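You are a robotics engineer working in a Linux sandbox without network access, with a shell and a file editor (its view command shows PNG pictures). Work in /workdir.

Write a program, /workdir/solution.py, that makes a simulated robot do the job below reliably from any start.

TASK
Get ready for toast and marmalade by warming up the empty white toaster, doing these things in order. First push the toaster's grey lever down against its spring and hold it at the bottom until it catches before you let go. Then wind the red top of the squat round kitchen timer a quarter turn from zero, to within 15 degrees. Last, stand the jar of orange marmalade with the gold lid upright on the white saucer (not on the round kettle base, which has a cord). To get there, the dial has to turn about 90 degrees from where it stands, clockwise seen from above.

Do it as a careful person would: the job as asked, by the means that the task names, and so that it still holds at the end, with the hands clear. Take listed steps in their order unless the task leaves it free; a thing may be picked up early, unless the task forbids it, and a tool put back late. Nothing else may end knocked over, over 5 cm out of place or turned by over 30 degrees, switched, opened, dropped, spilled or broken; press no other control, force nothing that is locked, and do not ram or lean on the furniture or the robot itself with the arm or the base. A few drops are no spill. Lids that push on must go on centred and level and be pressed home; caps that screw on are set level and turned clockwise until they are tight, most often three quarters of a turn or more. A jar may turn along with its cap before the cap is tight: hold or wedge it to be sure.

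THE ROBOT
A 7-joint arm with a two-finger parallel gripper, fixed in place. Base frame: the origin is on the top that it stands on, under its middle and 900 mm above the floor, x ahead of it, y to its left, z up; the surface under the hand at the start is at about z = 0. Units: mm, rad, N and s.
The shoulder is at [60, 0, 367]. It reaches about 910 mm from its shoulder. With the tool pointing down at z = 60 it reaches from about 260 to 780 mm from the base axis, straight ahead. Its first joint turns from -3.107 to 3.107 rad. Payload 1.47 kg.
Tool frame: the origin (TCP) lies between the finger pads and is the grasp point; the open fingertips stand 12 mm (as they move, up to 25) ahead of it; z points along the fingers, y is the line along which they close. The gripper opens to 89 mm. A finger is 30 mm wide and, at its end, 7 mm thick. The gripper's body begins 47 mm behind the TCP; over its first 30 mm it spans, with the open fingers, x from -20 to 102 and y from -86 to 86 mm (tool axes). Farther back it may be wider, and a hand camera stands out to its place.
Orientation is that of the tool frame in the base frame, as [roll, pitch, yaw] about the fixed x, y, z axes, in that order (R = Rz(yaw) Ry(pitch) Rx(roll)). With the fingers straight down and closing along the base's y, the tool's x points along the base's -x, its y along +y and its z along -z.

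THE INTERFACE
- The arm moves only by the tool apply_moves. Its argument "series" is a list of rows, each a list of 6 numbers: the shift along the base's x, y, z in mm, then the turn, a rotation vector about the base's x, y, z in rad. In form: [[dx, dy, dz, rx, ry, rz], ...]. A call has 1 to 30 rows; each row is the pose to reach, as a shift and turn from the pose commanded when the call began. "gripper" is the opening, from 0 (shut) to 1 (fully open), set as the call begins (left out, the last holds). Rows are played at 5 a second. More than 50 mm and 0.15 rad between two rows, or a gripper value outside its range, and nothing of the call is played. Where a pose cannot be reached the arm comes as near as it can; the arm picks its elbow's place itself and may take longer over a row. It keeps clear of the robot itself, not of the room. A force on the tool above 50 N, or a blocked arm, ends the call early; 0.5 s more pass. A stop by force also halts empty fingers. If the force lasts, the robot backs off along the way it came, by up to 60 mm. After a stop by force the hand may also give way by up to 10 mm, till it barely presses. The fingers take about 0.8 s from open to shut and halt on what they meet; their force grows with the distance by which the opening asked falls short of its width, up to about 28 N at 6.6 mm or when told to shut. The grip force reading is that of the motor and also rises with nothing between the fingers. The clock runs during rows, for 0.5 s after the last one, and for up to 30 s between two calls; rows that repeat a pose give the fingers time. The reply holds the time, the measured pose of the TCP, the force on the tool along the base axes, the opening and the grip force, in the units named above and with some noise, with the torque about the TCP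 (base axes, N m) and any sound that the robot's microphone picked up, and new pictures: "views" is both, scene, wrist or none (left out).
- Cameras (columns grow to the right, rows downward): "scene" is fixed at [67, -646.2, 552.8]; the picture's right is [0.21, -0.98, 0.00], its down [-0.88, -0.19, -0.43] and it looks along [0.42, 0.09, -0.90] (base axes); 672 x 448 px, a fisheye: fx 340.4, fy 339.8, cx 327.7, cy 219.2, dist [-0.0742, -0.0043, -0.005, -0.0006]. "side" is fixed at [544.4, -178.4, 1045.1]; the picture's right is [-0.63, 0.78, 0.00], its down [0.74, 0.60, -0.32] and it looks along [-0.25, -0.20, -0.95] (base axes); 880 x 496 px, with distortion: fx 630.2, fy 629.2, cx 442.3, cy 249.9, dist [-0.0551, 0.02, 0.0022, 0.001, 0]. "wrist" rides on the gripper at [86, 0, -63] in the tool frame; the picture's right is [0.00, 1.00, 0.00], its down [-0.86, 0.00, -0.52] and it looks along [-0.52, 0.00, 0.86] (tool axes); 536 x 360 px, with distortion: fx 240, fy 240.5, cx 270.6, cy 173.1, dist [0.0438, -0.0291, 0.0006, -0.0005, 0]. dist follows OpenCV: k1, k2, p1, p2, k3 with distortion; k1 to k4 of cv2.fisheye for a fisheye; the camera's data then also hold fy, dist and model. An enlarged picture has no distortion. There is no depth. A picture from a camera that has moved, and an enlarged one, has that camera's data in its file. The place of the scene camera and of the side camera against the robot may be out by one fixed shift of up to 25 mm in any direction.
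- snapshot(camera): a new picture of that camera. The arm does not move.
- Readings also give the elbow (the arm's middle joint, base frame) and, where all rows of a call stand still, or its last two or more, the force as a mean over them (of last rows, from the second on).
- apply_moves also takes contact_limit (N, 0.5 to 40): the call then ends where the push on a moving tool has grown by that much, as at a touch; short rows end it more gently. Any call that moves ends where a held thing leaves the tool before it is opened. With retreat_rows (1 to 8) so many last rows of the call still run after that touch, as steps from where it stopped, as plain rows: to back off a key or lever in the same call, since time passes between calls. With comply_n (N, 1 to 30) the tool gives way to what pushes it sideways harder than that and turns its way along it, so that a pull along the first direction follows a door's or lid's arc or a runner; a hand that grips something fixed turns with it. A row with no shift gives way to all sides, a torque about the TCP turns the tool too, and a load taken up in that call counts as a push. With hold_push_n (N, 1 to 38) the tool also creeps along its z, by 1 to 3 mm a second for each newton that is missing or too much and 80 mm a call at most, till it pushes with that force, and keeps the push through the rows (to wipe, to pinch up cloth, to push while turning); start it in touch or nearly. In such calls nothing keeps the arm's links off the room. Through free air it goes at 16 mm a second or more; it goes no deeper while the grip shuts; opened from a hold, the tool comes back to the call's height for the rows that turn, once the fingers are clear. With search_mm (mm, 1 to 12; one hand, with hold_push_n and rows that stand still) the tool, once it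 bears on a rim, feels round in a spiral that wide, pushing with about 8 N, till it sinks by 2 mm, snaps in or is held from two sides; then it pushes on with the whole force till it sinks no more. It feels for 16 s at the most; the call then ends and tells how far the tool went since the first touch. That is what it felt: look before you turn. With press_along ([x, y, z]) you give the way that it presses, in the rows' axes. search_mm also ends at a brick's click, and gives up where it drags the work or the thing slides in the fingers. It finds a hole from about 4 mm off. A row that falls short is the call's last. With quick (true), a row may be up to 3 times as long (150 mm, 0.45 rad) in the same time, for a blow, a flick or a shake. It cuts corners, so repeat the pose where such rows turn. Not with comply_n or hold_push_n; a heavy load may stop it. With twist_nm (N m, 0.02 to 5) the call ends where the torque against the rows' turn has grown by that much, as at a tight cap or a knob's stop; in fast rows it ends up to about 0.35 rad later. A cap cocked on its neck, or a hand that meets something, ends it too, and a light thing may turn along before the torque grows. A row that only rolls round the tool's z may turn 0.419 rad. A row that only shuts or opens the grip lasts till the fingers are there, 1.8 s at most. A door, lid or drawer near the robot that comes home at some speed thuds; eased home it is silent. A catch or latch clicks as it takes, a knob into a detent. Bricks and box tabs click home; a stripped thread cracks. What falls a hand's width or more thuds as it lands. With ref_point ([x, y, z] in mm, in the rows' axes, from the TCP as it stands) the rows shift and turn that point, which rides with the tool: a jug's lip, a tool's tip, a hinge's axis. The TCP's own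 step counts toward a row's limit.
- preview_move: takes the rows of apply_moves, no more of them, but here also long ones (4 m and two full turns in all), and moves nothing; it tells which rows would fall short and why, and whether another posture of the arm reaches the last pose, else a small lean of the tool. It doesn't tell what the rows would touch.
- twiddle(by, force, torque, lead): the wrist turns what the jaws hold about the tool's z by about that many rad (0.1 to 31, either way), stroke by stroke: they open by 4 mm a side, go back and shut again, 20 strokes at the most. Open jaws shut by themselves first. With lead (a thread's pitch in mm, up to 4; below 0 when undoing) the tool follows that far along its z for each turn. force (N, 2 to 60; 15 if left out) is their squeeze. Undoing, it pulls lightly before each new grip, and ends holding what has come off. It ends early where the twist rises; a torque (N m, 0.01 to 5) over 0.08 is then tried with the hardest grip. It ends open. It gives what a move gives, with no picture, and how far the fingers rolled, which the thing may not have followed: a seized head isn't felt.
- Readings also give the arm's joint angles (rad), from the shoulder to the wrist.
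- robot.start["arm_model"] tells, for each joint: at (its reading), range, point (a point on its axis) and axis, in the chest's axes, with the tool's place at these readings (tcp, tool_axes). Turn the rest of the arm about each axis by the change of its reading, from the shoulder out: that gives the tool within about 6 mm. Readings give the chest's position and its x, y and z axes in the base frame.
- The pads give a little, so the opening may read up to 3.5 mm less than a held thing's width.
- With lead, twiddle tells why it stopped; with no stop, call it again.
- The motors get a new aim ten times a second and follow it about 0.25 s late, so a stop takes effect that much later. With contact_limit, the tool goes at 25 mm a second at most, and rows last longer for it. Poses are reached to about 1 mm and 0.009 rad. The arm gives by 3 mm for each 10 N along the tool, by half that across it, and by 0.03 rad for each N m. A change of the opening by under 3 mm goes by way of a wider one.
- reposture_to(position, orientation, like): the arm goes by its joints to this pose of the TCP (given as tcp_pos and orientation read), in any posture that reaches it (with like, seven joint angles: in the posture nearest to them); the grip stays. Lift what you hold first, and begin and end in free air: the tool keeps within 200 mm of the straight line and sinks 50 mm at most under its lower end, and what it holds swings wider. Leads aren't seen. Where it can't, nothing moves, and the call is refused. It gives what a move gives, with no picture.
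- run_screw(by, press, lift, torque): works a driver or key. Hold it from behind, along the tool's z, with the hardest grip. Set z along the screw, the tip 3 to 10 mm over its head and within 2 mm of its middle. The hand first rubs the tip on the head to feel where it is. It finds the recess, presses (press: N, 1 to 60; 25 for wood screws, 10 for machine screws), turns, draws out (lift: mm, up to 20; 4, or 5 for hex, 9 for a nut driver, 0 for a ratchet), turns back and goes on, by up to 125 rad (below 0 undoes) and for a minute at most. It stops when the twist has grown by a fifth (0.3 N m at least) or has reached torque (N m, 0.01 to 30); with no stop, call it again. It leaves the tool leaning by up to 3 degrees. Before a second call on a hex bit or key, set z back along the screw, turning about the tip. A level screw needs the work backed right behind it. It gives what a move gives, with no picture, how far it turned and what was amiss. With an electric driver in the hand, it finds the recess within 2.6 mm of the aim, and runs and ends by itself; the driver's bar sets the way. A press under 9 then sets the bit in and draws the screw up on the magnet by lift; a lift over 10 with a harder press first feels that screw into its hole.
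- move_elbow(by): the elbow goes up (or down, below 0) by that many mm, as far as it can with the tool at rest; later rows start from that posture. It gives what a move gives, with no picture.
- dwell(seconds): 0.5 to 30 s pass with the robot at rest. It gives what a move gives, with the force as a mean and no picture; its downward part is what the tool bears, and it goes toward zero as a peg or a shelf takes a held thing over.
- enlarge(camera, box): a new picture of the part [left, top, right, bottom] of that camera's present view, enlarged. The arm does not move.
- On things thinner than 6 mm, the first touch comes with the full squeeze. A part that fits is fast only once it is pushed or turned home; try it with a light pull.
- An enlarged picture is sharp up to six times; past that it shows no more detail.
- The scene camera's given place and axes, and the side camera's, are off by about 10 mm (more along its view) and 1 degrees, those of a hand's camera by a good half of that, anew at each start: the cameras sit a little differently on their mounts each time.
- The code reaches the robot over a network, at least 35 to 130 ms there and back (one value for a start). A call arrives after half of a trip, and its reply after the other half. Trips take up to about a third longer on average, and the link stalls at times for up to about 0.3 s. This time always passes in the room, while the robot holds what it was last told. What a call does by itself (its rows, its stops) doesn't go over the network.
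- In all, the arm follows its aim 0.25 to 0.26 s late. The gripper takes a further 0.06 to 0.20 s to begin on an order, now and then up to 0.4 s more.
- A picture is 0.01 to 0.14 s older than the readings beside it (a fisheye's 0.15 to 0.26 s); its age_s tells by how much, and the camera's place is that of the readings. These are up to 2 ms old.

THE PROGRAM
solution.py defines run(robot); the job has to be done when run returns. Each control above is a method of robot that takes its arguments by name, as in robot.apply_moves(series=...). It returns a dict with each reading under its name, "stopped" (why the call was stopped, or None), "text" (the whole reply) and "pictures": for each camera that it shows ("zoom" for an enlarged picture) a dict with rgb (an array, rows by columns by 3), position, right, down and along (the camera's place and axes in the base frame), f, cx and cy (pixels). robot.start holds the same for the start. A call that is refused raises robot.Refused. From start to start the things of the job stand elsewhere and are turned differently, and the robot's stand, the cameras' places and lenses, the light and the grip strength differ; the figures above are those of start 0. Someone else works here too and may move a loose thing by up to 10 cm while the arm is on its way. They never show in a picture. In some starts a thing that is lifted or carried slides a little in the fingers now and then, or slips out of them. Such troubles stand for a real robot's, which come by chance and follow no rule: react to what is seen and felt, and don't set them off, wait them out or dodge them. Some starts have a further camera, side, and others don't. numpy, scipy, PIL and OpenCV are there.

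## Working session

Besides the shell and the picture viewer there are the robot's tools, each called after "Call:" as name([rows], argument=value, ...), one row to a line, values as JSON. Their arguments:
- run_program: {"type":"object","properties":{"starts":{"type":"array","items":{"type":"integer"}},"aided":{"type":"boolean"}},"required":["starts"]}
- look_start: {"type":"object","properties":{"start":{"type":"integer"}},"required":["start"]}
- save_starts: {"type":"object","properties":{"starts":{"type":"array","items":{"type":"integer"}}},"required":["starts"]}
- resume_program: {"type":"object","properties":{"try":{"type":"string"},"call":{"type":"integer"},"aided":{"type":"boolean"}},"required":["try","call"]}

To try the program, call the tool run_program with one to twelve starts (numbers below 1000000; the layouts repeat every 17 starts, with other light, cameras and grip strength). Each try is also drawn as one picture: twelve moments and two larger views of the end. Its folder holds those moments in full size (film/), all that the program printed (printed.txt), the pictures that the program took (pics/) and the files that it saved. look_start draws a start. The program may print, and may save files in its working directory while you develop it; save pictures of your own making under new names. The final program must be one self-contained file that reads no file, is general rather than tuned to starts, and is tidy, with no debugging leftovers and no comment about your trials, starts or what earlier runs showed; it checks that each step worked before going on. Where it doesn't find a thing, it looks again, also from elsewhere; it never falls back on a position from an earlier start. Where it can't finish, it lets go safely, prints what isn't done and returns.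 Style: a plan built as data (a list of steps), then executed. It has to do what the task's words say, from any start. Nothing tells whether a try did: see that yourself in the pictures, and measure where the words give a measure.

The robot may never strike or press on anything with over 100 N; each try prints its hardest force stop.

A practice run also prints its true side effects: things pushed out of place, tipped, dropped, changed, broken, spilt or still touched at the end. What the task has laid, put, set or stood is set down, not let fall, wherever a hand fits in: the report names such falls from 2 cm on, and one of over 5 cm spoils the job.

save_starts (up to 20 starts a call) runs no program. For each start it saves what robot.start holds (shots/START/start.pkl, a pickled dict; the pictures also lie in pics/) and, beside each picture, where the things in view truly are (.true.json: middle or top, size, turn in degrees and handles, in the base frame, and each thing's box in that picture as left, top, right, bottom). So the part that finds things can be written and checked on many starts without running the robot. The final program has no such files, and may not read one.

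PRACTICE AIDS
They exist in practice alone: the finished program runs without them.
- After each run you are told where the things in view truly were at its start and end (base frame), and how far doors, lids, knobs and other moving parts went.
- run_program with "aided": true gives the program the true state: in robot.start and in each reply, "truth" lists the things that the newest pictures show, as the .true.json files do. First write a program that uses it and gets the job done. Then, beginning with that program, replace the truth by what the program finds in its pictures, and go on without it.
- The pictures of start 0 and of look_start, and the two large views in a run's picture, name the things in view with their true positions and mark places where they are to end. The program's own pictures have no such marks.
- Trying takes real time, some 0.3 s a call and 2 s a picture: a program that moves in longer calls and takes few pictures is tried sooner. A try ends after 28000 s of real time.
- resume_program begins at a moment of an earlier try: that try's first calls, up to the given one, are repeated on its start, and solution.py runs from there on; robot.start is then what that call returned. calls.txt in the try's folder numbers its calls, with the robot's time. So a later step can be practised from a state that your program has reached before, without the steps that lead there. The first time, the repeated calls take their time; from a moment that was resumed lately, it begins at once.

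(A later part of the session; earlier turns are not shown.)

Call:
run_program(starts=[1,3,5,6,8,10], aided=true)

```text
start 1: the program ran to its end; ended at 72 s after 62 calls; force stops 0; side effects: none; picture: runs/005_start1/film.png
truly, at the start (base frame, mm): toaster lever middle [737.0, -463.0, 120.0], slid to -0.0 (shut 0.0, open 58.0); dial middle [270.0, -317.0, 48.0], turned to 0.0 degrees (shut 0.0, open 355.0); orange marmalade jar middle [317.0, -500.0, 52.0], turned 52.0 degrees; saucer middle [573.0, -672.0, 10.0], turned -45.0 degrees; drink bottle cap middle [419.0, -97.0, 195.0], turned -93.0 degrees; drink bottle middle [419.0, -97.0, 102.0], turned -93.0 degrees; thyme jar lid middle [577.0, -104.0, 130.0], turned -53.0 degrees; cloves jar lid middle [542.0, -58.0, 130.0], turned -53.0 degrees; chilli jar lid middle [507.0, -12.0, 130.0], turned -53.0 degrees; oregano jar lid middle [558.0, -119.0, 78.0], turned -53.0 degrees; cumin jar lid middle [523.0, -73.0, 78.0], turned -53.0 degrees; paprika jar lid middle [488.0, -26.0, 78.0], turned -53.0 degrees; thyme jar middle [605.0, -83.0, 106.0], turned -53.0 degrees; cloves jar middle [570.0, -37.0, 106.0], turned -53.0 degrees; garlic jar lid middle [389.0, 54.0, 114.0], turned -47.0 degrees; mustard powder box middle [502.0, 118.0, 254.0], turned -73.0 degrees
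truly, at the end (base frame, mm): toaster lever middle [737.0, -463.0, 62.0], slid to 57.7 (shut 0.0, open 58.0); dial middle [271.0, -319.0, 48.0], turned to 85.8 degrees (shut 0.0, open 355.0); orange marmalade jar middle [419.0, -552.0, 52.0], turned 111.0 degrees; saucer middle [573.0, -672.0, 10.0], turned -45.0 degrees; lid middle [419.0, -552.0, 100.0], turned 111.0 degrees; kettle base middle [540.0, -429.0, 12.0], turned -83.0 degrees; browning dial middle [643.0, -458.0, 52.0], turned to 0.0 degrees (shut 0.0, open 270.0); toaster cancel button middle [661.0, -517.0, 52.0], slid to -0.0 (shut 0.0, open 4.0); kitchen timer middle [271.0, -319.0, 17.0], turned -69.0 degrees; toaster middle [778.0, -452.0, 89.0], turned -75.0 degrees; kettle cord middle [724.0, -237.0, 96.0]
truly, parts that move: toaster lever slides from 0 (shut) to 58 (open) mm: -0 at the start, -0 to 58 on the way, 57.7 at the end; dial turns from 0 (shut) to 355 (open) degrees: 0 at the start, 0 to 88.1 on the way, 85.8 at the end; browning dial turns from 0 (shut) to 270 (open) degrees: 0 at the start, 0 to 0 on the way, 0 at the end; toaster cancel button slides from 0 (shut) to 4 (open) mm: -0 at the start, -0 to -0 on the way, -0 at the end
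[579.5, -506.0, 261.6] [0.6, 0.4, 0.5] 0.0 [-1.0, 0.8, 0.1, 1.2, 0.7, 0.9, 0.0]  
   lever 57.7
grip 42.2 [579.5, -506.2, 261.6] [0.08, -0.13, 0.28] 88.8 [-1.0, 0.8, 0.1, 1.2, 0.7, 0.9, 0.0]  
jump 44.5 [269.7, -317.0, 190.4] [0.1, -0.4, 0.3] 88.8 [-0.9, -0.1, -0.0, 2.6, -0.0, 0.6, -0.8]  
go 45.9 [269.8, -316.6, 83.5] [0.5, 0.0, -0.4] 88.8 [-0.9, 0.3, -0.0, 2.6, 0.0, 0.3, -0.8]  
go 47.5 [271.1, -317.6, 60.1] [0.3, 1.0, 0.3] 88.8 [-0.9, 0.4, -0.0, 2.6, 0.1, 0.2, -0.8]  
grip 49.4 [271.0, -317.5, 60.2] [-0.15, 0.16, 0.13] 61.8 [-0.9, 0.4, -0.0, 2.6, 0.1, 0.2, -0.8]  
push 50.6 [271.1, -317.6, 60.2] [-2.16, 3.38, 10.8] 61.8 [-0.9, 0.4, -0.0, 2.6, 0.1, 0.2, -0.8]  
turn 53.2 [271.2, -320.2, 60.1] [-1.42, -1.32, 9.22] 61.8 [-0.6, 0.4, -0.3, 2.5, 0.5, 0.3, 0.4]  
grip 54.9 [270.9, -319.9, 60.1] [0.06, -0.24, -0.23] 88.7 [-0.6, 0.4, -0.3, 2.5, 0.5, 0.3, 0.4]  
go 56.3 [269.8, -314.4, 166.5] [-0.1, 0.8, -0.4] 88.7 [-0.4, -0.0, -0.6, 2.6, 0.0, 0.6, 0.8]  
   dial 87.4 -64.0 -69.0 [271.0, -319.0, 48.0] [ 270. -317.   48.]
go 57.6 [270.3, -314.3, 215.7] [-0.1, 0.2, -0.2] 88.7 [-0.4, -0.2, -0.6, 2.5, -0.1, 0.7, 0.9]  
jump 60.1 [282.4, -432.3, 197.0] [0.4, -0.5, -0.9] 88.7 [-1.1, 0.3, -0.0, 2.7, -0.0, -0.8, 0.0]  
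   jar jar_hover [317.0, -500.0, 52.0] 1 rel [  35.  -68. -145.] lid [318.0, -500.0, 100.0]
go 61.4 [292.0, -451.8, 127.8] [-0.4, -0.6, -1.1] 88.7 [-1.1, 0.6, -0.0, 2.6, -0.0, -0.9, 0.0]  
   jar jar_near [317.0, -500.0, 52.0] 1 rel [ 25. -48. -76.] lid [318.0, -500.0, 100.0]
go 62.6 [317.2, -500.6, 82.9] [-0.5, -1.1, 0.3] 88.7 [-1.1, 0.8, -0.0, 2.3, -0.0, -0.9, 0.0]  
grip 64.5 [317.4, -500.4, 83.2] [0.11, -0.19, 0.01] 71.1 [-1.1, 0.8, -0.0, 2.3, -0.0, -0.9, 0.0]  
   jar jar_held [317.0, -500.0, 52.0] 1 rel [ -0.   0. -31.] lid [318.0, -500.0, 100.0]
go 65.8 [316.7, -499.6, 94.8] [0.0, -0.01, -1.82] 71.1 [-1.1, 0.8, -0.0, 2.4, -0.0, -0.9, 0.0]  
   jar jar_lifted [316.0, -500.0, 64.0] 1 rel [ -1.  -0. -31.] lid [317.0, -500.0, 112.0]
go 68.4 [470.2, -602.9, 96.9] [1.74, -1.47, -0.28] 0.3 [-1.0, 1.0, 0.0, 1.7, -0.1, -0.4, 0.0] stopped in row 9: the held thing left the tool; the commande 
   jar jar_short [419.0, -552.0, 52.0] 0 rel [-51.  51. -45.] lid [419.0, -552.0, 100.0]
grip 70.1 [470.1, -602.7, 96.8] [-0.08, -0.12, -0.22] 88.8 [-1.0, 1.0, 0.0, 1.7, -0.1, -0.4, 0.0]  
go 71.5 [428.7, -547.0, 173.7] [0.3, -0.3, 0.1] 88.8 [-1.0, 0.7, 0.0, 2.1, -0.1, -0.5, 0.0]  
   jar jar_done [419.0, -552.0, 52.0] 0 rel [ -10.   -5. -122.] lid [419.0, -552.0, 100.0]

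start 3: the program ran to its end; ended at 70 s after 67 calls; force stops 0; side effects: none; picture: runs/005_start3/film.png
truly, at the start (base frame, mm): toaster lever middle [702.0, -428.0, 120.0], slid to -0.0 (shut 0.0, open 58.0); dial middle [130.0, -318.0, 48.0], turned to 0.0 degrees (shut 0.0, open 355.0); orange marmalade jar middle [376.0, -536.0, 52.0], turned -133.0 degrees; saucer middle [538.0, -636.0, 10.0], turned -45.0 degrees
truly, at the end (base frame, mm): toaster lever middle [702.0, -428.0, 62.0], slid to 57.7 (shut 0.0, open 58.0); dial middle [131.0, -318.0, 48.0], turned to 89.7 degrees (shut 0.0, open 355.0); orange marmalade jar middle [539.0, -637.0, 57.0], turned -127.0 degrees; saucer middle [538.0, -636.0, 10.0], turned -45.0 degrees; lid middle [539.0, -637.0, 105.0], turned -127.0 degrees; toaster cancel button middle [626.0, -481.0, 52.0], slid to -0.0 (shut 0.0, open 4.0); browning dial middle [607.0, -422.0, 52.0], turned to 0.0 degrees (shut 0.0, open 270.0); kettle base middle [504.0, -394.0, 12.0], turned -83.0 degrees; toaster middle [742.0, -417.0, 89.0], turned -75.0 degrees; kettle cord middle [688.0, -202.0, 96.0]; toaster cord middle [851.0, -326.0, 161.0]
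truly, parts that move: toaster lever slides from 0 (shut) to 58 (open) mm: -0 at the start, -0 to 58 on the way, 57.7 at the end; dial turns from 0 (shut) to 355 (open) degrees: 0 at the start, 0 to 91.9 on the way, 89.7 at the end; browning dial turns from 0 (shut) to 270 (open) degrees: 0 at the start, 0 to 0 on the way, 0 at the end; toaster cancel button slides from 0 (shut) to 4 (open) mm: -0 at the start, -0 to -0 on the way, -0 at the end
7, 0.1, 0.1, -0.9]  
grip 44.6 [130.7, -316.6, 60.2] [0.0, -0.02, 0.48] 61.6 [-1.3, 0.3, -0.1, 2.7, 0.1, 0.1, -0.9]  
push 45.7 [131.1, -317.9, 60.2] [0.07, 4.97, 12.42] 61.6 [-1.2, 0.3, -0.1, 2.7, 0.1, 0.1, -0.9]  
turn 48.3 [131.2, -318.0, 60.1] [0.02, 3.19, 13.36] 61.6 [-0.9, 0.3, -0.3, 2.7, 0.6, 0.2, 0.3]  
grip 49.9 [131.1, -317.7, 60.1] [-0.1, 0.52, 0.11] 88.7 [-0.9, 0.3, -0.3, 2.7, 0.6, 0.2, 0.3]  
go 51.2 [130.6, -314.9, 164.9] [-0.2, -0.1, -0.8] 88.7 [-0.6, -0.2, -0.8, 2.8, -0.3, 0.6, 1.0]  
   dial 91.5 94.0 94.0 [131.0, -318.0, 48.0] [ 130. -318.   48.]
go 52.5 [130.4, -316.3, 215.2] [-0.6, -0.2, 0.5] 88.7 [-0.7, -0.4, -0.7, 2.7, -0.4, 0.8, 1.1]  
jump 54.9 [337.0, -469.9, 196.9] [-0.2, 0.1, -0.7] 88.7 [-1.0, 0.4, -0.0, 2.5, -0.0, -0.7, 0.0]  
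   jar jar_hover [376.0, -536.0, 52.0] 0 rel [  39.  -66. -145.] lid [376.0, -536.0, 100.0]
go 56.0 [347.4, -492.4, 128.4] [1.0, 0.3, -0.1] 88.7 [-1.0, 0.7, -0.0, 2.4, -0.0, -0.8, 0.0]  
   jar jar_near [376.0, -536.0, 52.0] 0 rel [ 29. -44. -76.] lid [376.0, -536.0, 100.0]
go 57.2 [376.6, -535.0, 83.7] [0.0, 0.1, -0.3] 88.7 [-1.0, 0.9, -0.0, 2.1, -0.0, -0.7, 0.0]  
grip 58.9 [376.1, -535.2, 83.8] [0.23, 0.14, 0.24] 69.6 [-1.0, 0.9, -0.0, 2.1, -0.0, -0.7, 0.0]  
   jar jar_held [376.0, -536.0, 52.0] 0 rel [ -0.  -1. -32.] lid [376.0, -536.0, 100.0]
go 60.1 [376.2, -534.7, 94.9] [-0.07, 0.42, -1.86] 69.6 [-1.0, 0.8, -0.0, 2.1, -0.0, -0.7, 0.0]  
   jar jar_lifted [377.0, -535.0, 63.0] 0 rel [  1.  -0. -32.] lid [377.0, -535.0, 111.0]
go 61.8 [432.0, -569.3, 94.1] [0.24, 0.03, -2.39] 69.6 [-1.0, 0.9, 0.0, 1.9, -0.1, -0.6, 0.0]  
   jar jar_short [432.0, -570.0, 62.0] 0 rel [  0.  -1. -32.] lid [432.0, -570.0, 110.0]
go 62.7 [431.5, -570.1, 115.7] [1.1, 0.9, -1.8] 69.6 [-1.1, 0.9, 0.0, 1.9, -0.2, -0.5, 0.0]  
go 64.7 [538.0, -636.1, 117.9] [0.57, 0.07, -1.84] 69.6 [-0.9, 1.1, -0.0, 1.4, -0.0, -0.2, 0.1]  
   jar jar_over [538.0, -637.0, 86.0] 0 rel [  0.  -1. -32.] lid [538.0, -637.0, 134.0]
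go 67.2 [539.1, -636.5, 88.8] [0.7, 1.1, 0.2] 69.6 [-0.9, 1.2, -0.0, 1.3, -0.0, -0.2, 0.1] stopped in row 10: the force on the tool changed by as much  
   jar jar_down [539.0, -637.0, 57.0] 0 rel [ -0.  -0. -32.] lid [539.0, -637.0, 105.0]
grip 68.4 [538.7, -636.1, 88.8] [-0.19, 0.15, -0.1] 88.7 [-0.9, 1.2, -0.0, 1.3, -0.0, -0.2, 0.1]  
go 69.9 [497.7, -580.9, 167.5] [0.4, -0.3, -0.2] 88.7 [-0.9, 0.8, -0.0, 1.8, -0.0, -0.4, 0.1]  
   jar jar_done [539.0, -637.0, 57.0] 0 rel [  41.  -56. -110.] lid [539.0, -637.0, 105.0]

start 5: the program ran to its end; ended at 73 s after 67 calls; force stops 0; side effects: none; picture: runs/005_start5/film.png
truly, at the start (base frame, mm): toaster lever middle [701.0, -428.0, 120.0], slid to -0.0 (shut 0.0, open 58.0); dial middle [317.0, -501.0, 48.0], turned to 0.0 degrees (shut 0.0, open 355.0); orange marmalade jar middle [404.0, -580.0, 52.0], turned -142.0 degrees; saucer middle [537.0, -636.0, 10.0], turned -45.0 degrees; lid middle [404.0, -580.0, 100.0], turned -142.0 degrees; kitchen timer middle [316.0, -501.0, 18.0], turned -126.0 degrees; drink bottle cap middle [384.0, -62.0, 195.0], turned -93.0 degrees
truly, at the end (base frame, mm): toaster lever middle [702.0, -428.0, 62.0], slid to 57.7 (shut 0.0, open 58.0); dial middle [317.0, -502.0, 48.0], turned to 87.9 degrees (shut 0.0, open 355.0); orange marmalade jar middle [537.0, -637.0, 57.0], turned -136.0 degrees; saucer middle [537.0, -636.0, 10.0], turned -45.0 degrees; lid middle [537.0, -637.0, 105.0], turned -136.0 degrees; toaster cancel button middle [626.0, -482.0, 52.0], slid to -0.0 (shut 0.0, open 4.0); browning dial middle [607.0, -422.0, 52.0], turned to 0.0 degrees (shut 0.0, open 270.0); kitchen timer middle [317.0, -502.0, 18.0], turned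 -128.0 degrees; kettle base middle [504.0, -394.0, 12.0], turned -83.0 degrees; toaster middle [742.0, -417.0, 89.0], turned -75.0 degrees; kettle cord middle [688.0, -202.0, 96.0]; toaster cord middle [850.0, -326.0, 161.0]
truly, parts that move: toaster lever slides from 0 (shut) to 58 (open) mm: -0 at the start, -0 to 58 on the way, 57.7 at the end; dial turns from 0 (shut) to 355 (open) degrees: 0 at the start, 0 to 90.2 on the way, 87.9 at the end; browning dial turns from 0 (shut) to 270 (open) degrees: 0 at the start, 0 to 0 on the way, 0 at the end; toaster cancel button slides from 0 (shut) to 4 (open) mm: -0 at the start, -0 to -0 on the way, -0 at the end
0.0, 0.6, 1.2]  
grip 46.9 [316.6, -500.3, 61.5] [0.43, 0.31, -0.02] 61.8 [-1.1, 0.7, -0.0, 1.8, 0.0, 0.6, 1.2]  
push 48.1 [316.8, -501.1, 61.4] [-1.23, 1.99, 7.28] 61.8 [-1.1, 0.7, -0.0, 1.8, 0.0, 0.6, 1.2]  
turn 50.6 [317.3, -502.8, 61.5] [0.63, -1.09, 4.28] 61.8 [-0.8, 0.8, -0.3, 1.8, 0.4, 0.6, 2.6]  
grip 52.2 [317.3, -502.6, 61.4] [0.11, -0.2, 0.47] 88.8 [-0.8, 0.8, -0.3, 1.8, 0.4, 0.6, 2.6]  
go 53.6 [316.4, -498.8, 167.0] [0.8, 0.3, -0.3] 88.8 [-0.7, 0.6, -0.4, 1.8, 0.3, 0.8, 2.6]  
   dial 89.8 -126.0 -128.0 [317.0, -502.0, 48.0] [ 317. -501.   48.]
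go 54.8 [316.7, -499.4, 216.4] [0.6, -1.1, -0.5] 88.8 [-0.7, 0.5, -0.5, 1.8, 0.3, 0.9, 2.7]  
jump 58.5 [365.0, -514.1, 198.0] [0.9, 0.4, -0.3] 88.8 [-1.0, 0.5, -0.0, 2.4, -0.0, -0.6, 0.0]  
   jar jar_hover [404.0, -580.0, 52.0] 1 rel [  39.  -66. -146.] lid [404.0, -580.0, 100.0]
go 59.8 [376.5, -533.5, 125.9] [0.5, 0.2, -0.6] 88.8 [-1.0, 0.7, -0.0, 2.2, -0.0, -0.7, 0.0]  
   jar jar_near [404.0, -580.0, 52.0] 1 rel [ 28. -46. -74.] lid [404.0, -580.0, 100.0]
go 61.0 [403.7, -580.8, 83.9] [0.1, -0.3, -0.2] 88.8 [-1.0, 1.0, -0.0, 1.9, -0.0, -0.6, 0.0]  
grip 62.6 [403.8, -580.9, 84.0] [0.14, -0.01, -0.1] 71.3 [-1.0, 1.0, -0.0, 1.9, -0.0, -0.6, 0.0]  
   jar jar_held [404.0, -581.0, 52.0] 1 rel [  0.  -0. -32.] lid [404.0, -580.0, 100.0]
go 63.8 [404.1, -579.9, 95.0] [-0.06, -0.09, -1.67] 71.3 [-1.0, 0.9, -0.0, 1.9, -0.0, -0.6, 0.0]  
   jar jar_lifted [404.0, -580.0, 63.0] 1 rel [ -0.  -0. -32.] lid [404.0, -579.0, 111.0]
go 65.1 [422.0, -587.5, 95.1] [0.74, 0.19, -2.26] 71.3 [-1.1, 1.0, 0.0, 1.9, -0.2, -0.5, 0.0]  
   jar jar_short [422.0, -587.0, 63.0] 1 rel [  0.   0. -32.] lid [422.0, -587.0, 111.0]
go 65.9 [422.4, -587.1, 115.4] [-0.7, 0.1, -2.2] 71.3 [-1.1, 0.9, 0.1, 1.9, -0.2, -0.5, 0.0]  
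go 67.8 [536.4, -635.9, 116.1] [0.52, -0.3, -1.86] 71.3 [-0.9, 1.1, -0.0, 1.4, -0.1, -0.2, 0.1]  
   jar jar_over [536.0, -636.0, 84.0] 1 rel [ -0.  -0. -32.] lid [536.0, -635.0, 132.0]
go 70.3 [537.3, -637.2, 89.0] [-0.2, -1.0, -0.3] 71.3 [-0.9, 1.2, -0.0, 1.3, -0.0, -0.2, 0.1] stopped in row 10: the force on the tool changed by as much  
   jar jar_down [537.0, -637.0, 57.0] 1 rel [ -0.   0. -32.] lid [537.0, -637.0, 105.0]
grip 71.5 [537.3, -637.2, 89.0] [-0.05, -0.03, -0.18] 88.8 [-0.9, 1.2, -0.0, 1.3, -0.0, -0.2, 0.1]  
go 72.9 [495.4, -582.0, 168.0] [0.5, -0.5, 0.1] 88.8 [-0.9, 0.8, -0.0, 1.8, -0.0, -0.4, 0.1]  
   jar jar_done [537.0, -637.0, 57.0] 0 rel [  42.  -55. -111.] lid [537.0, -637.0, 105.0]

start 6: the program ran to its end; ended at 75 s after 67 calls; force stops 0; side effects: none; picture: runs/005_start6/film.png
truly, at the start (base frame, mm): toaster lever middle [666.0, -393.0, 120.0], slid to -0.0 (shut 0.0, open 58.0); dial middle [226.0, -251.0, 48.0], turned to 0.0 degrees (shut 0.0, open 355.0); orange marmalade jar middle [368.0, -523.0, 52.0], turned -45.0 degrees; saucer middle [543.0, -616.0, 10.0], turned -41.0 degrees; drink bottle cap middle [349.0, -26.0, 195.0], turned -93.0 degrees; thyme jar lid middle [507.0, -34.0, 130.0], turned -53.0 degrees; cloves jar lid middle [472.0, 13.0, 130.0], turned -53.0 degrees; chilli jar lid middle [437.0, 59.0, 130.0], turned -53.0 degrees; kettle plug middle [730.0, -128.0, 358.0], turned -45.0 degrees; mustard powder box middle [431.0, 188.0, 254.0], turned -73.0 degrees; thyme jar middle [534.0, -13.0, 106.0], turned -53.0 degrees; oregano jar lid middle [487.0, -48.0, 78.0], turned -53.0 degrees; cloves jar middle [499.0, 34.0, 106.0], turned -53.0 degrees; cumin jar lid middle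 [452.0, -2.0, 78.0], turned -53.0 degrees; drink bottle middle [349.0, -26.0, 102.0], turned -93.0 degrees; chilli jar middle [465.0, 80.0, 106.0], turned -53.0 degrees
truly, at the end (base frame, mm): toaster lever middle [666.0, -393.0, 62.0], slid to 57.7 (shut 0.0, open 58.0); dial middle [228.0, -246.0, 48.0], turned to 89.5 degrees (shut 0.0, open 355.0); orange marmalade jar middle [543.0, -615.0, 57.0], turned -37.0 degrees; saucer middle [543.0, -616.0, 10.0], turned -41.0 degrees; lid middle [542.0, -615.0, 105.0], turned -37.0 degrees; toaster cancel button middle [591.0, -446.0, 52.0], slid to -0.0 (shut 0.0, open 4.0); browning dial middle [572.0, -387.0, 52.0], turned to 0.0 degrees (shut 0.0, open 270.0); kettle base middle [469.0, -358.0, 12.0], turned -83.0 degrees; toaster middle [707.0, -382.0, 89.0], turned -75.0 degrees; toaster cord middle [815.0, -291.0, 161.0]; kettle cord middle [653.0, -166.0, 96.0]; kitchen timer middle [228.0, -246.0, 17.0], turned -70.0 degrees
truly, parts that move: toaster lever slides from 0 (shut) to 58 (open) mm: -0 at the start, -0 to 58 on the way, 57.7 at the end; dial turns from 0 (shut) to 355 (open) degrees: 0 at the start, 0 to 92.4 on the way, 89.5 at the end; browning dial turns from 0 (shut) to 270 (open) degrees: 0 at the start, 0 to 0 on the way, 0 at the end; toaster cancel button slides from 0 (shut) to 4 (open) mm: -0 at the start, -0 to -0 on the way, -0 at the end; grill door turns from 0 (shut) to 88 (open) degrees: -0 at the start, -0 to -0 on the way, -0 at the end
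.4, 2.8, 0.8, 0.2, -1.4]  
push 48.0 [229.4, -246.9, 58.8] [-1.08, 3.72, 17.68] 61.4 [-0.4, 0.3, -0.4, 2.8, 0.8, 0.2, -1.4]  
turn 50.6 [226.5, -249.0, 58.6] [-6.37, -1.02, 18.17] 61.4 [-0.1, 0.3, -0.6, 2.7, 1.0, 0.2, 0.0]  
  MOVED timer_turned [226.0, -251.0, 17.0] [227.0, -246.0, 17.0] kitchen timer -69.0 -69.0
grip 52.5 [226.6, -248.8, 58.6] [0.04, 0.14, 0.29] 88.8 [-0.1, 0.3, -0.6, 2.7, 1.0, 0.2, 0.0]  
go 54.3 [229.8, -248.4, 167.7] [0.5, 0.3, -0.1] 88.8 [1.2, 0.4, -2.1, 2.8, 0.6, 0.7, 0.4]  
   dial 91.5 -69.0 -70.0 [228.0, -246.0, 48.0] [ 226. -251.   48.]
go 55.7 [227.7, -247.8, 217.4] [0.2, 0.5, 1.7] 88.8 [1.3, 0.6, -2.3, 2.8, 0.6, 0.9, 0.3]  
jump 59.3 [329.2, -456.8, 197.5] [0.4, 0.1, -0.9] 88.8 [-1.0, 0.4, -0.0, 2.6, -0.0, -0.7, 0.0]  
   jar jar_hover [368.0, -523.0, 52.0] 0 rel [  39.  -66. -146.] lid [368.0, -523.0, 100.0]
go 60.6 [339.2, -477.0, 125.0] [-1.0, -0.2, 0.5] 88.8 [-1.0, 0.7, -0.0, 2.4, -0.0, -0.8, 0.0]  
   jar jar_near [368.0, -523.0, 52.0] 0 rel [ 29. -46. -73.] lid [368.0, -523.0, 100.0]
go 62.0 [367.5, -523.7, 83.9] [0.0, 0.9, 0.0] 88.8 [-1.0, 0.9, -0.0, 2.2, -0.0, -0.8, 0.0]  
grip 63.8 [368.0, -523.6, 84.4] [0.08, -0.12, 0.23] 69.4 [-1.0, 0.9, -0.0, 2.2, -0.0, -0.8, 0.0]  
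   jar jar_held [368.0, -523.0, 52.0] 0 rel [  0.   1. -32.] lid [368.0, -523.0, 100.0]
go 65.1 [367.3, -523.2, 94.6] [-0.04, 0.28, -1.49] 69.4 [-1.0, 0.8, -0.0, 2.2, -0.0, -0.7, 0.0]  
   jar jar_lifted [367.0, -523.0, 62.0] 1 rel [ -0.   0. -33.] lid [367.0, -523.0, 110.0]
go 66.8 [434.2, -558.1, 97.9] [0.55, -0.04, -2.19] 69.4 [-1.0, 0.9, 0.0, 1.9, -0.1, -0.6, 0.0]  
   jar jar_short [434.0, -558.0, 65.0] 1 rel [ -0.   0. -33.] lid [434.0, -557.0, 113.0]
go 67.9 [434.0, -556.1, 115.3] [0.6, 0.7, -2.0] 69.4 [-1.1, 0.9, 0.0, 2.0, -0.2, -0.6, 0.0]  
go 69.9 [543.4, -618.4, 112.9] [0.41, -0.38, -1.92] 69.4 [-0.9, 1.1, -0.0, 1.4, -0.0, -0.3, 0.0]  
   jar jar_over [543.0, -618.0, 80.0] 0 rel [ -0.   0. -33.] lid [543.0, -618.0, 128.0]
go 72.4 [542.9, -615.3, 90.0] [-0.4, 0.8, -0.7] 69.4 [-0.9, 1.2, -0.0, 1.4, -0.0, -0.3, 0.0] stopped in row 9: the force on the tool changed by as much a 
   jar jar_down [543.0, -615.0, 57.0] 0 rel [  0.   0. -33.] lid [543.0, -615.0, 105.0]
grip 73.7 [542.4, -615.1, 89.9] [-0.07, 0.11, -0.37] 88.9 [-0.9, 1.2, -0.0, 1.4, -0.0, -0.3, 0.0]  
go 75.1 [500.3, -557.6, 168.7] [0.0, -0.2, -0.4] 88.9 [-0.9, 0.8, -0.0, 1.9, -0.0, -0.4, 0.0]  
   jar jar_done [543.0, -615.0, 57.0] 0 rel [  43.  -57. -112.] lid [542.0, -615.0, 105.0]

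start 8: the program ran to its end; ended at 79 s after 67 calls; force stops 0; side effects: saucer was pushed out of place; picture: runs/005_start8/film.png
truly, at the start (base frame, mm): toaster lever middle [702.0, -428.0, 120.0], slid to -0.0 (shut 0.0, open 58.0); dial middle [253.0, -374.0, 48.0], turned to 0.0 degrees (shut 0.0, open 355.0); orange marmalade jar middle [403.0, -558.0, 52.0], turned -45.0 degrees; saucer middle [538.0, -636.0, 10.0], turned -45.0 degrees; lid middle [403.0, -558.0, 100.0], turned -45.0 degrees; kitchen timer middle [253.0, -374.0, 17.0], turned -59.0 degrees
truly, at the end (base frame, mm): toaster lever middle [702.0, -428.0, 62.0], slid to 57.7 (shut 0.0, open 58.0); dial middle [254.0, -374.0, 48.0], turned to 88.5 degrees (shut 0.0, open 355.0); orange marmalade jar middle [542.0, -640.0, 52.0], turned -42.0 degrees; saucer middle [644.0, -687.0, 5.0], turned -36.0 degrees; lid middle [542.0, -640.0, 100.0], turned -42.0 degrees; toaster cancel button middle [626.0, -481.0, 52.0], slid to -0.0 (shut 0.0, open 4.0); browning dial middle [607.0, -422.0, 52.0], turned to 0.0 degrees (shut 0.0, open 270.0); kettle base middle [504.0, -394.0, 12.0], turned -83.0 degrees; toaster middle [742.0, -417.0, 89.0], turned -75.0 degrees; kitchen timer middle [254.0, -374.0, 17.0], turned -60.0 degrees; kettle cord middle [688.0, -202.0, 96.0]; toaster cord middle [851.0, -326.0, 161.0]
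truly, parts that move: toaster lever slides from 0 (shut) to 58 (open) mm: -0 at the start, -0 to 58 on the way, 57.7 at the end; dial turns from 0 (shut) to 355 (open) degrees: 0 at the start, 0 to 91.5 on the way, 88.5 at the end; browning dial turns from 0 (shut) to 270 (open) degrees: 0 at the start, 0 to 0 on the way, 0 at the end; toaster cancel button slides from 0 (shut) to 4 (open) mm: -0 at the start, -0 to -0 on the way, -0 at the end
.6 [-1.1, 0.4, 0.0, 2.4, -0.0, 0.3, -0.8]  
push 52.1 [253.6, -373.5, 58.5] [-1.83, 3.3, 9.93] 61.6 [-1.1, 0.4, 0.0, 2.4, -0.0, 0.3, -0.8]  
turn 54.7 [253.8, -374.6, 58.9] [-3.6, 1.2, 9.4] 61.6 [-0.7, 0.5, -0.3, 2.4, 0.4, 0.3, 0.5]  
grip 56.8 [254.0, -374.5, 58.9] [-0.06, 0.24, -0.03] 88.7 [-0.7, 0.5, -0.3, 2.4, 0.4, 0.3, 0.5]  
go 58.2 [252.5, -370.2, 166.3] [0.2, 0.9, -1.2] 88.7 [-0.6, 0.1, -0.5, 2.4, 0.1, 0.6, 0.7]  
   dial 90.6 -59.0 -60.0 [254.0, -374.0, 48.0] [ 253. -374.   48.]
go 59.8 [254.7, -373.1, 217.3] [-0.5, 0.0, 0.2] 88.7 [-0.6, 0.0, -0.5, 2.4, 0.0, 0.8, 0.8]  
jump 62.2 [363.6, -493.3, 197.6] [0.2, 0.0, 1.6] 88.7 [-1.0, 0.5, -0.0, 2.4, -0.0, -0.6, 0.0]  
   jar jar_hover [403.0, -558.0, 52.0] 0 rel [  39.  -65. -146.] lid [403.0, -558.0, 100.0]
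go 63.6 [375.1, -513.4, 125.4] [0.6, 0.3, -0.3] 88.7 [-1.0, 0.7, -0.0, 2.3, -0.0, -0.7, 0.0]  
   jar jar_near [403.0, -558.0, 52.0] 0 rel [ 28. -45. -73.] lid [403.0, -558.0, 100.0]
go 65.1 [402.5, -556.3, 84.6] [-0.7, 0.3, -1.0] 88.7 [-1.0, 0.9, -0.0, 2.0, -0.0, -0.7, 0.0]  
grip 66.9 [402.4, -556.6, 85.1] [0.31, 0.17, 0.09] 69.7 [-1.0, 0.9, -0.0, 2.0, -0.0, -0.7, 0.0]  
   jar jar_held [404.0, -559.0, 52.0] 0 rel [  2.  -2. -33.] lid [404.0, -559.0, 100.0]
go 68.8 [402.4, -558.3, 97.8] [-0.19, 0.52, 1.21] 66.8 [-1.0, 0.9, -0.0, 2.0, -0.0, -0.6, 0.0]  
   jar jar_lifted [405.0, -562.0, 52.0] 0 rel [  3.  -4. -46.] lid [405.0, -562.0, 100.0]
go 70.5 [428.1, -573.4, 98.7] [-1.81, 0.55, 5.47] 66.5 [-1.1, 0.9, 0.0, 1.9, -0.1, -0.6, 0.0]  
   jar jar_short [430.0, -577.0, 52.0] 1 rel [  2.  -4. -47.] lid [431.0, -577.0, 100.0]
go 72.0 [428.4, -572.7, 110.3] [0.0, -0.1, -2.2] 60.6 [-1.1, 0.9, 0.0, 1.9, -0.2, -0.5, 0.0]  
go 74.1 [539.5, -635.4, 117.0] [0.67, -0.32, -2.0] 60.6 [-0.9, 1.1, -0.0, 1.3, -0.0, -0.2, 0.1]  
  MOVED jar_over [538.0, -636.0, 10.0] [644.0, -687.0, 5.0] saucer -45.0 -36.0
   jar jar_over [543.0, -639.0, 64.0] 0 rel [  4.  -4. -53.] lid [543.0, -640.0, 112.0]
go 76.0 [538.8, -637.0, 105.2] [-0.4, 0.3, -2.1] 60.6 [-0.9, 1.2, -0.0, 1.3, -0.0, -0.2, 0.1] stopped in row 5: the force on the tool changed by as much a 
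   jar jar_down [542.0, -641.0, 52.0] 0 rel [  3.  -4. -53.] lid [542.0, -641.0, 100.0]
grip 77.5 [539.3, -635.8, 105.5] [-0.09, 0.03, -0.42] 88.7 [-0.9, 1.2, -0.0, 1.3, -0.0, -0.2, 0.1]  
go 78.9 [499.5, -582.8, 182.0] [0.8, 0.0, 0.3] 88.7 [-0.9, 0.8, -0.0, 1.8, -0.0, -0.3, 0.1]  
   jar jar_done [542.0, -640.0, 52.0] 0 rel [  42.  -57. -130.] lid [542.0, -640.0, 100.0]

start 10: the program crashed; ended at 56 s after 49 calls; force stops 0; side effects: none; picture: runs/005_start10/film.png
truly, at the start (base frame, mm): toaster lever middle [702.0, -428.0, 120.0], slid to -0.0 (shut 0.0, open 58.0); dial middle [315.0, -514.0, 48.0], turned to 0.0 degrees (shut 0.0, open 355.0); orange marmalade jar middle [229.0, -380.0, 52.0], turned 176.0 degrees; saucer middle [538.0, -636.0, 10.0], turned -45.0 degrees; drink bottle cap middle [384.0, -61.0, 195.0], turned -93.0 degrees; lid middle [229.0, -380.0, 100.0], turned 176.0 degrees; thyme jar lid middle [542.0, -69.0, 130.0], turned -53.0 degrees; kettle base middle [504.0, -394.0, 12.0], turned -83.0 degrees; browning dial middle [607.0, -422.0, 52.0], turned to 0.0 degrees (shut 0.0, open 270.0); drink bottle middle [384.0, -61.0, 102.0], turned -93.0 degrees; oregano jar lid middle [523.0, -84.0, 78.0], turned -53.0 degrees; kettle plug middle [766.0, -163.0, 358.0], turned -45.0 degrees; cloves jar lid middle [507.0, -23.0, 130.0], turned -53.0 degrees; kettle cord middle [688.0, -202.0, 96.0]; cumin jar lid middle [488.0, -37.0, 78.0], turned -53.0 degrees; kitchen timer middle [314.0, -514.0, 18.0], turned -147.0 degrees
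truly, at the end (base frame, mm): toaster lever middle [702.0, -428.0, 62.0], slid to 57.7 (shut 0.0, open 58.0); dial middle [316.0, -515.0, 48.0], turned to 92.0 degrees (shut 0.0, open 355.0); orange marmalade jar middle [229.0, -380.0, 52.0], turned 176.0 degrees; saucer middle [538.0, -636.0, 10.0], turned -45.0 degrees; lid middle [229.0, -380.0, 100.0], turned 176.0 degrees; kitchen timer middle [316.0, -515.0, 18.0], turned -146.0 degrees; kettle base middle [504.0, -394.0, 12.0], turned -83.0 degrees; browning dial middle [607.0, -422.0, 52.0], turned to 0.0 degrees (shut 0.0, open 270.0); toaster cancel button middle [626.0, -481.0, 52.0], slid to -0.0 (shut 0.0, open 4.0)
truly, parts that move: toaster lever slides from 0 (shut) to 58 (open) mm: -0 at the start, -0 to 58 on the way, 57.7 at the end; dial turns from 0 (shut) to 355 (open) degrees: 0 at the start, 0 to 92.5 on the way, 92 at the end; browning dial turns from 0 (shut) to 270 (open) degrees: 0 at the start, 0 to 0 on the way, 0 at the end; toaster cancel button slides from 0 (shut) to 4 (open) mm: -0 at the start, -0 to -0 on the way, -0 at the end
, 1.5, 0.5, 0.8, 0.1]  
go 31.6 [590.7, -455.7, 177.5] [-0.3, 0.1, 0.0] 0.0 [-1.2, 0.9, 0.5, 1.5, 0.5, 0.6, 0.0]  
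press 35.4 [592.9, -457.3, 110.8] [-1.5, 1.1, 6.3] 0.0 [-1.2, 1.0, 0.5, 1.4, 0.5, 0.5, -0.1]  
dwell 36.6 [592.9, -457.3, 110.8] [-1.0, 0.95, 5.33] 0.0 [-1.2, 1.0, 0.5, 1.4, 0.5, 0.5, -0.1]  
go 37.6 [592.3, -456.9, 121.9] [-0.1, 0.4, 0.1] 0.0 [-1.2, 1.0, 0.5, 1.5, 0.5, 0.6, -0.0]  
go 39.3 [545.4, -468.9, 264.4] [-0.2, 0.2, -0.3] 0.0 [-1.3, 0.7, 0.5, 1.6, 0.5, 0.8, 0.0]  
   lever 57.7
grip 41.2 [545.2, -469.2, 264.0] [0.02, -0.35, 0.03] 88.8 [-1.3, 0.7, 0.5, 1.6, 0.5, 0.8, 0.0]  
jump 43.1 [315.1, -514.1, 189.9] [-0.3, 0.0, -0.6] 88.8 [-1.1, 0.5, -0.0, 1.8, 0.0, 0.9, -0.9]  
go 44.6 [314.4, -514.7, 83.2] [0.3, -0.2, -0.3] 88.8 [-1.1, 0.7, -0.0, 1.8, 0.0, 0.7, -0.9]  
go 46.2 [315.9, -513.3, 61.8] [-0.3, -0.3, 0.1] 88.8 [-1.1, 0.8, -0.0, 1.8, 0.0, 0.6, -0.9]  
grip 47.9 [315.9, -513.3, 62.2] [-0.28, 0.47, 1.27] 61.6 [-1.1, 0.8, -0.0, 1.8, 0.0, 0.6, -0.9]  
push 49.1 [317.2, -515.0, 62.1] [-0.5, 2.43, 8.84] 61.6 [-1.1, 0.8, -0.0, 1.8, 0.0, 0.6, -0.9]  
turn 51.7 [316.3, -515.7, 62.1] [-0.53, 0.4, 6.94] 61.6 [-0.8, 0.8, -0.3, 1.8, 0.4, 0.6, 0.4]  
grip 53.4 [316.0, -515.6, 62.1] [0.22, -0.12, 0.18] 88.1 [-0.8, 0.8, -0.3, 1.8, 0.4, 0.6, 0.4]  
go 54.8 [316.7, -512.0, 165.4] [0.7, 0.3, -0.2] 88.1 [-0.7, 0.6, -0.4, 1.8, 0.3, 0.9, 0.5]  
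   dial 92.1 -147.0 -146.0 [316.0, -515.0, 48.0] [ 315. -514.   48.]
go 56.2 [315.5, -512.3, 214.6] [0.0, -0.9, 0.8] 88.1 [-0.7, 0.5, -0.5, 1.7, 0.3, 1.0, 0.5]  
Traceback (most recent call last):
  File "solution.py", line 97, in run
    a.jump(g-R[:,2]*100+UP*50,aj,50); jarinfo('jar_hover'); j=pos('orange marmalade jar'); g=np.r_[j[:2],83]
    ~~~~~~^^^^^^^^^^^^^^^^^^^^^^^^^^
  File "solution.py", line 28, in jump
    s.last=s.r.reposture_to(position=list(map(float,p)),orientation=list(Rot.from_matrix(R).as_euler('xyz')),like=like); s.show('jump')
           ~~~~~~~~~~~~~~~~^^^^^^^^^^^^^^^^^^^^^^^^^^^^^^^^^^^^^^^^^^^^^^^^^^^^^^^^^^^^^^^^^^^^^^^^^^^^^^^^^^^^^^^^^^^^
Refused: it found no way there; nothing moved
```

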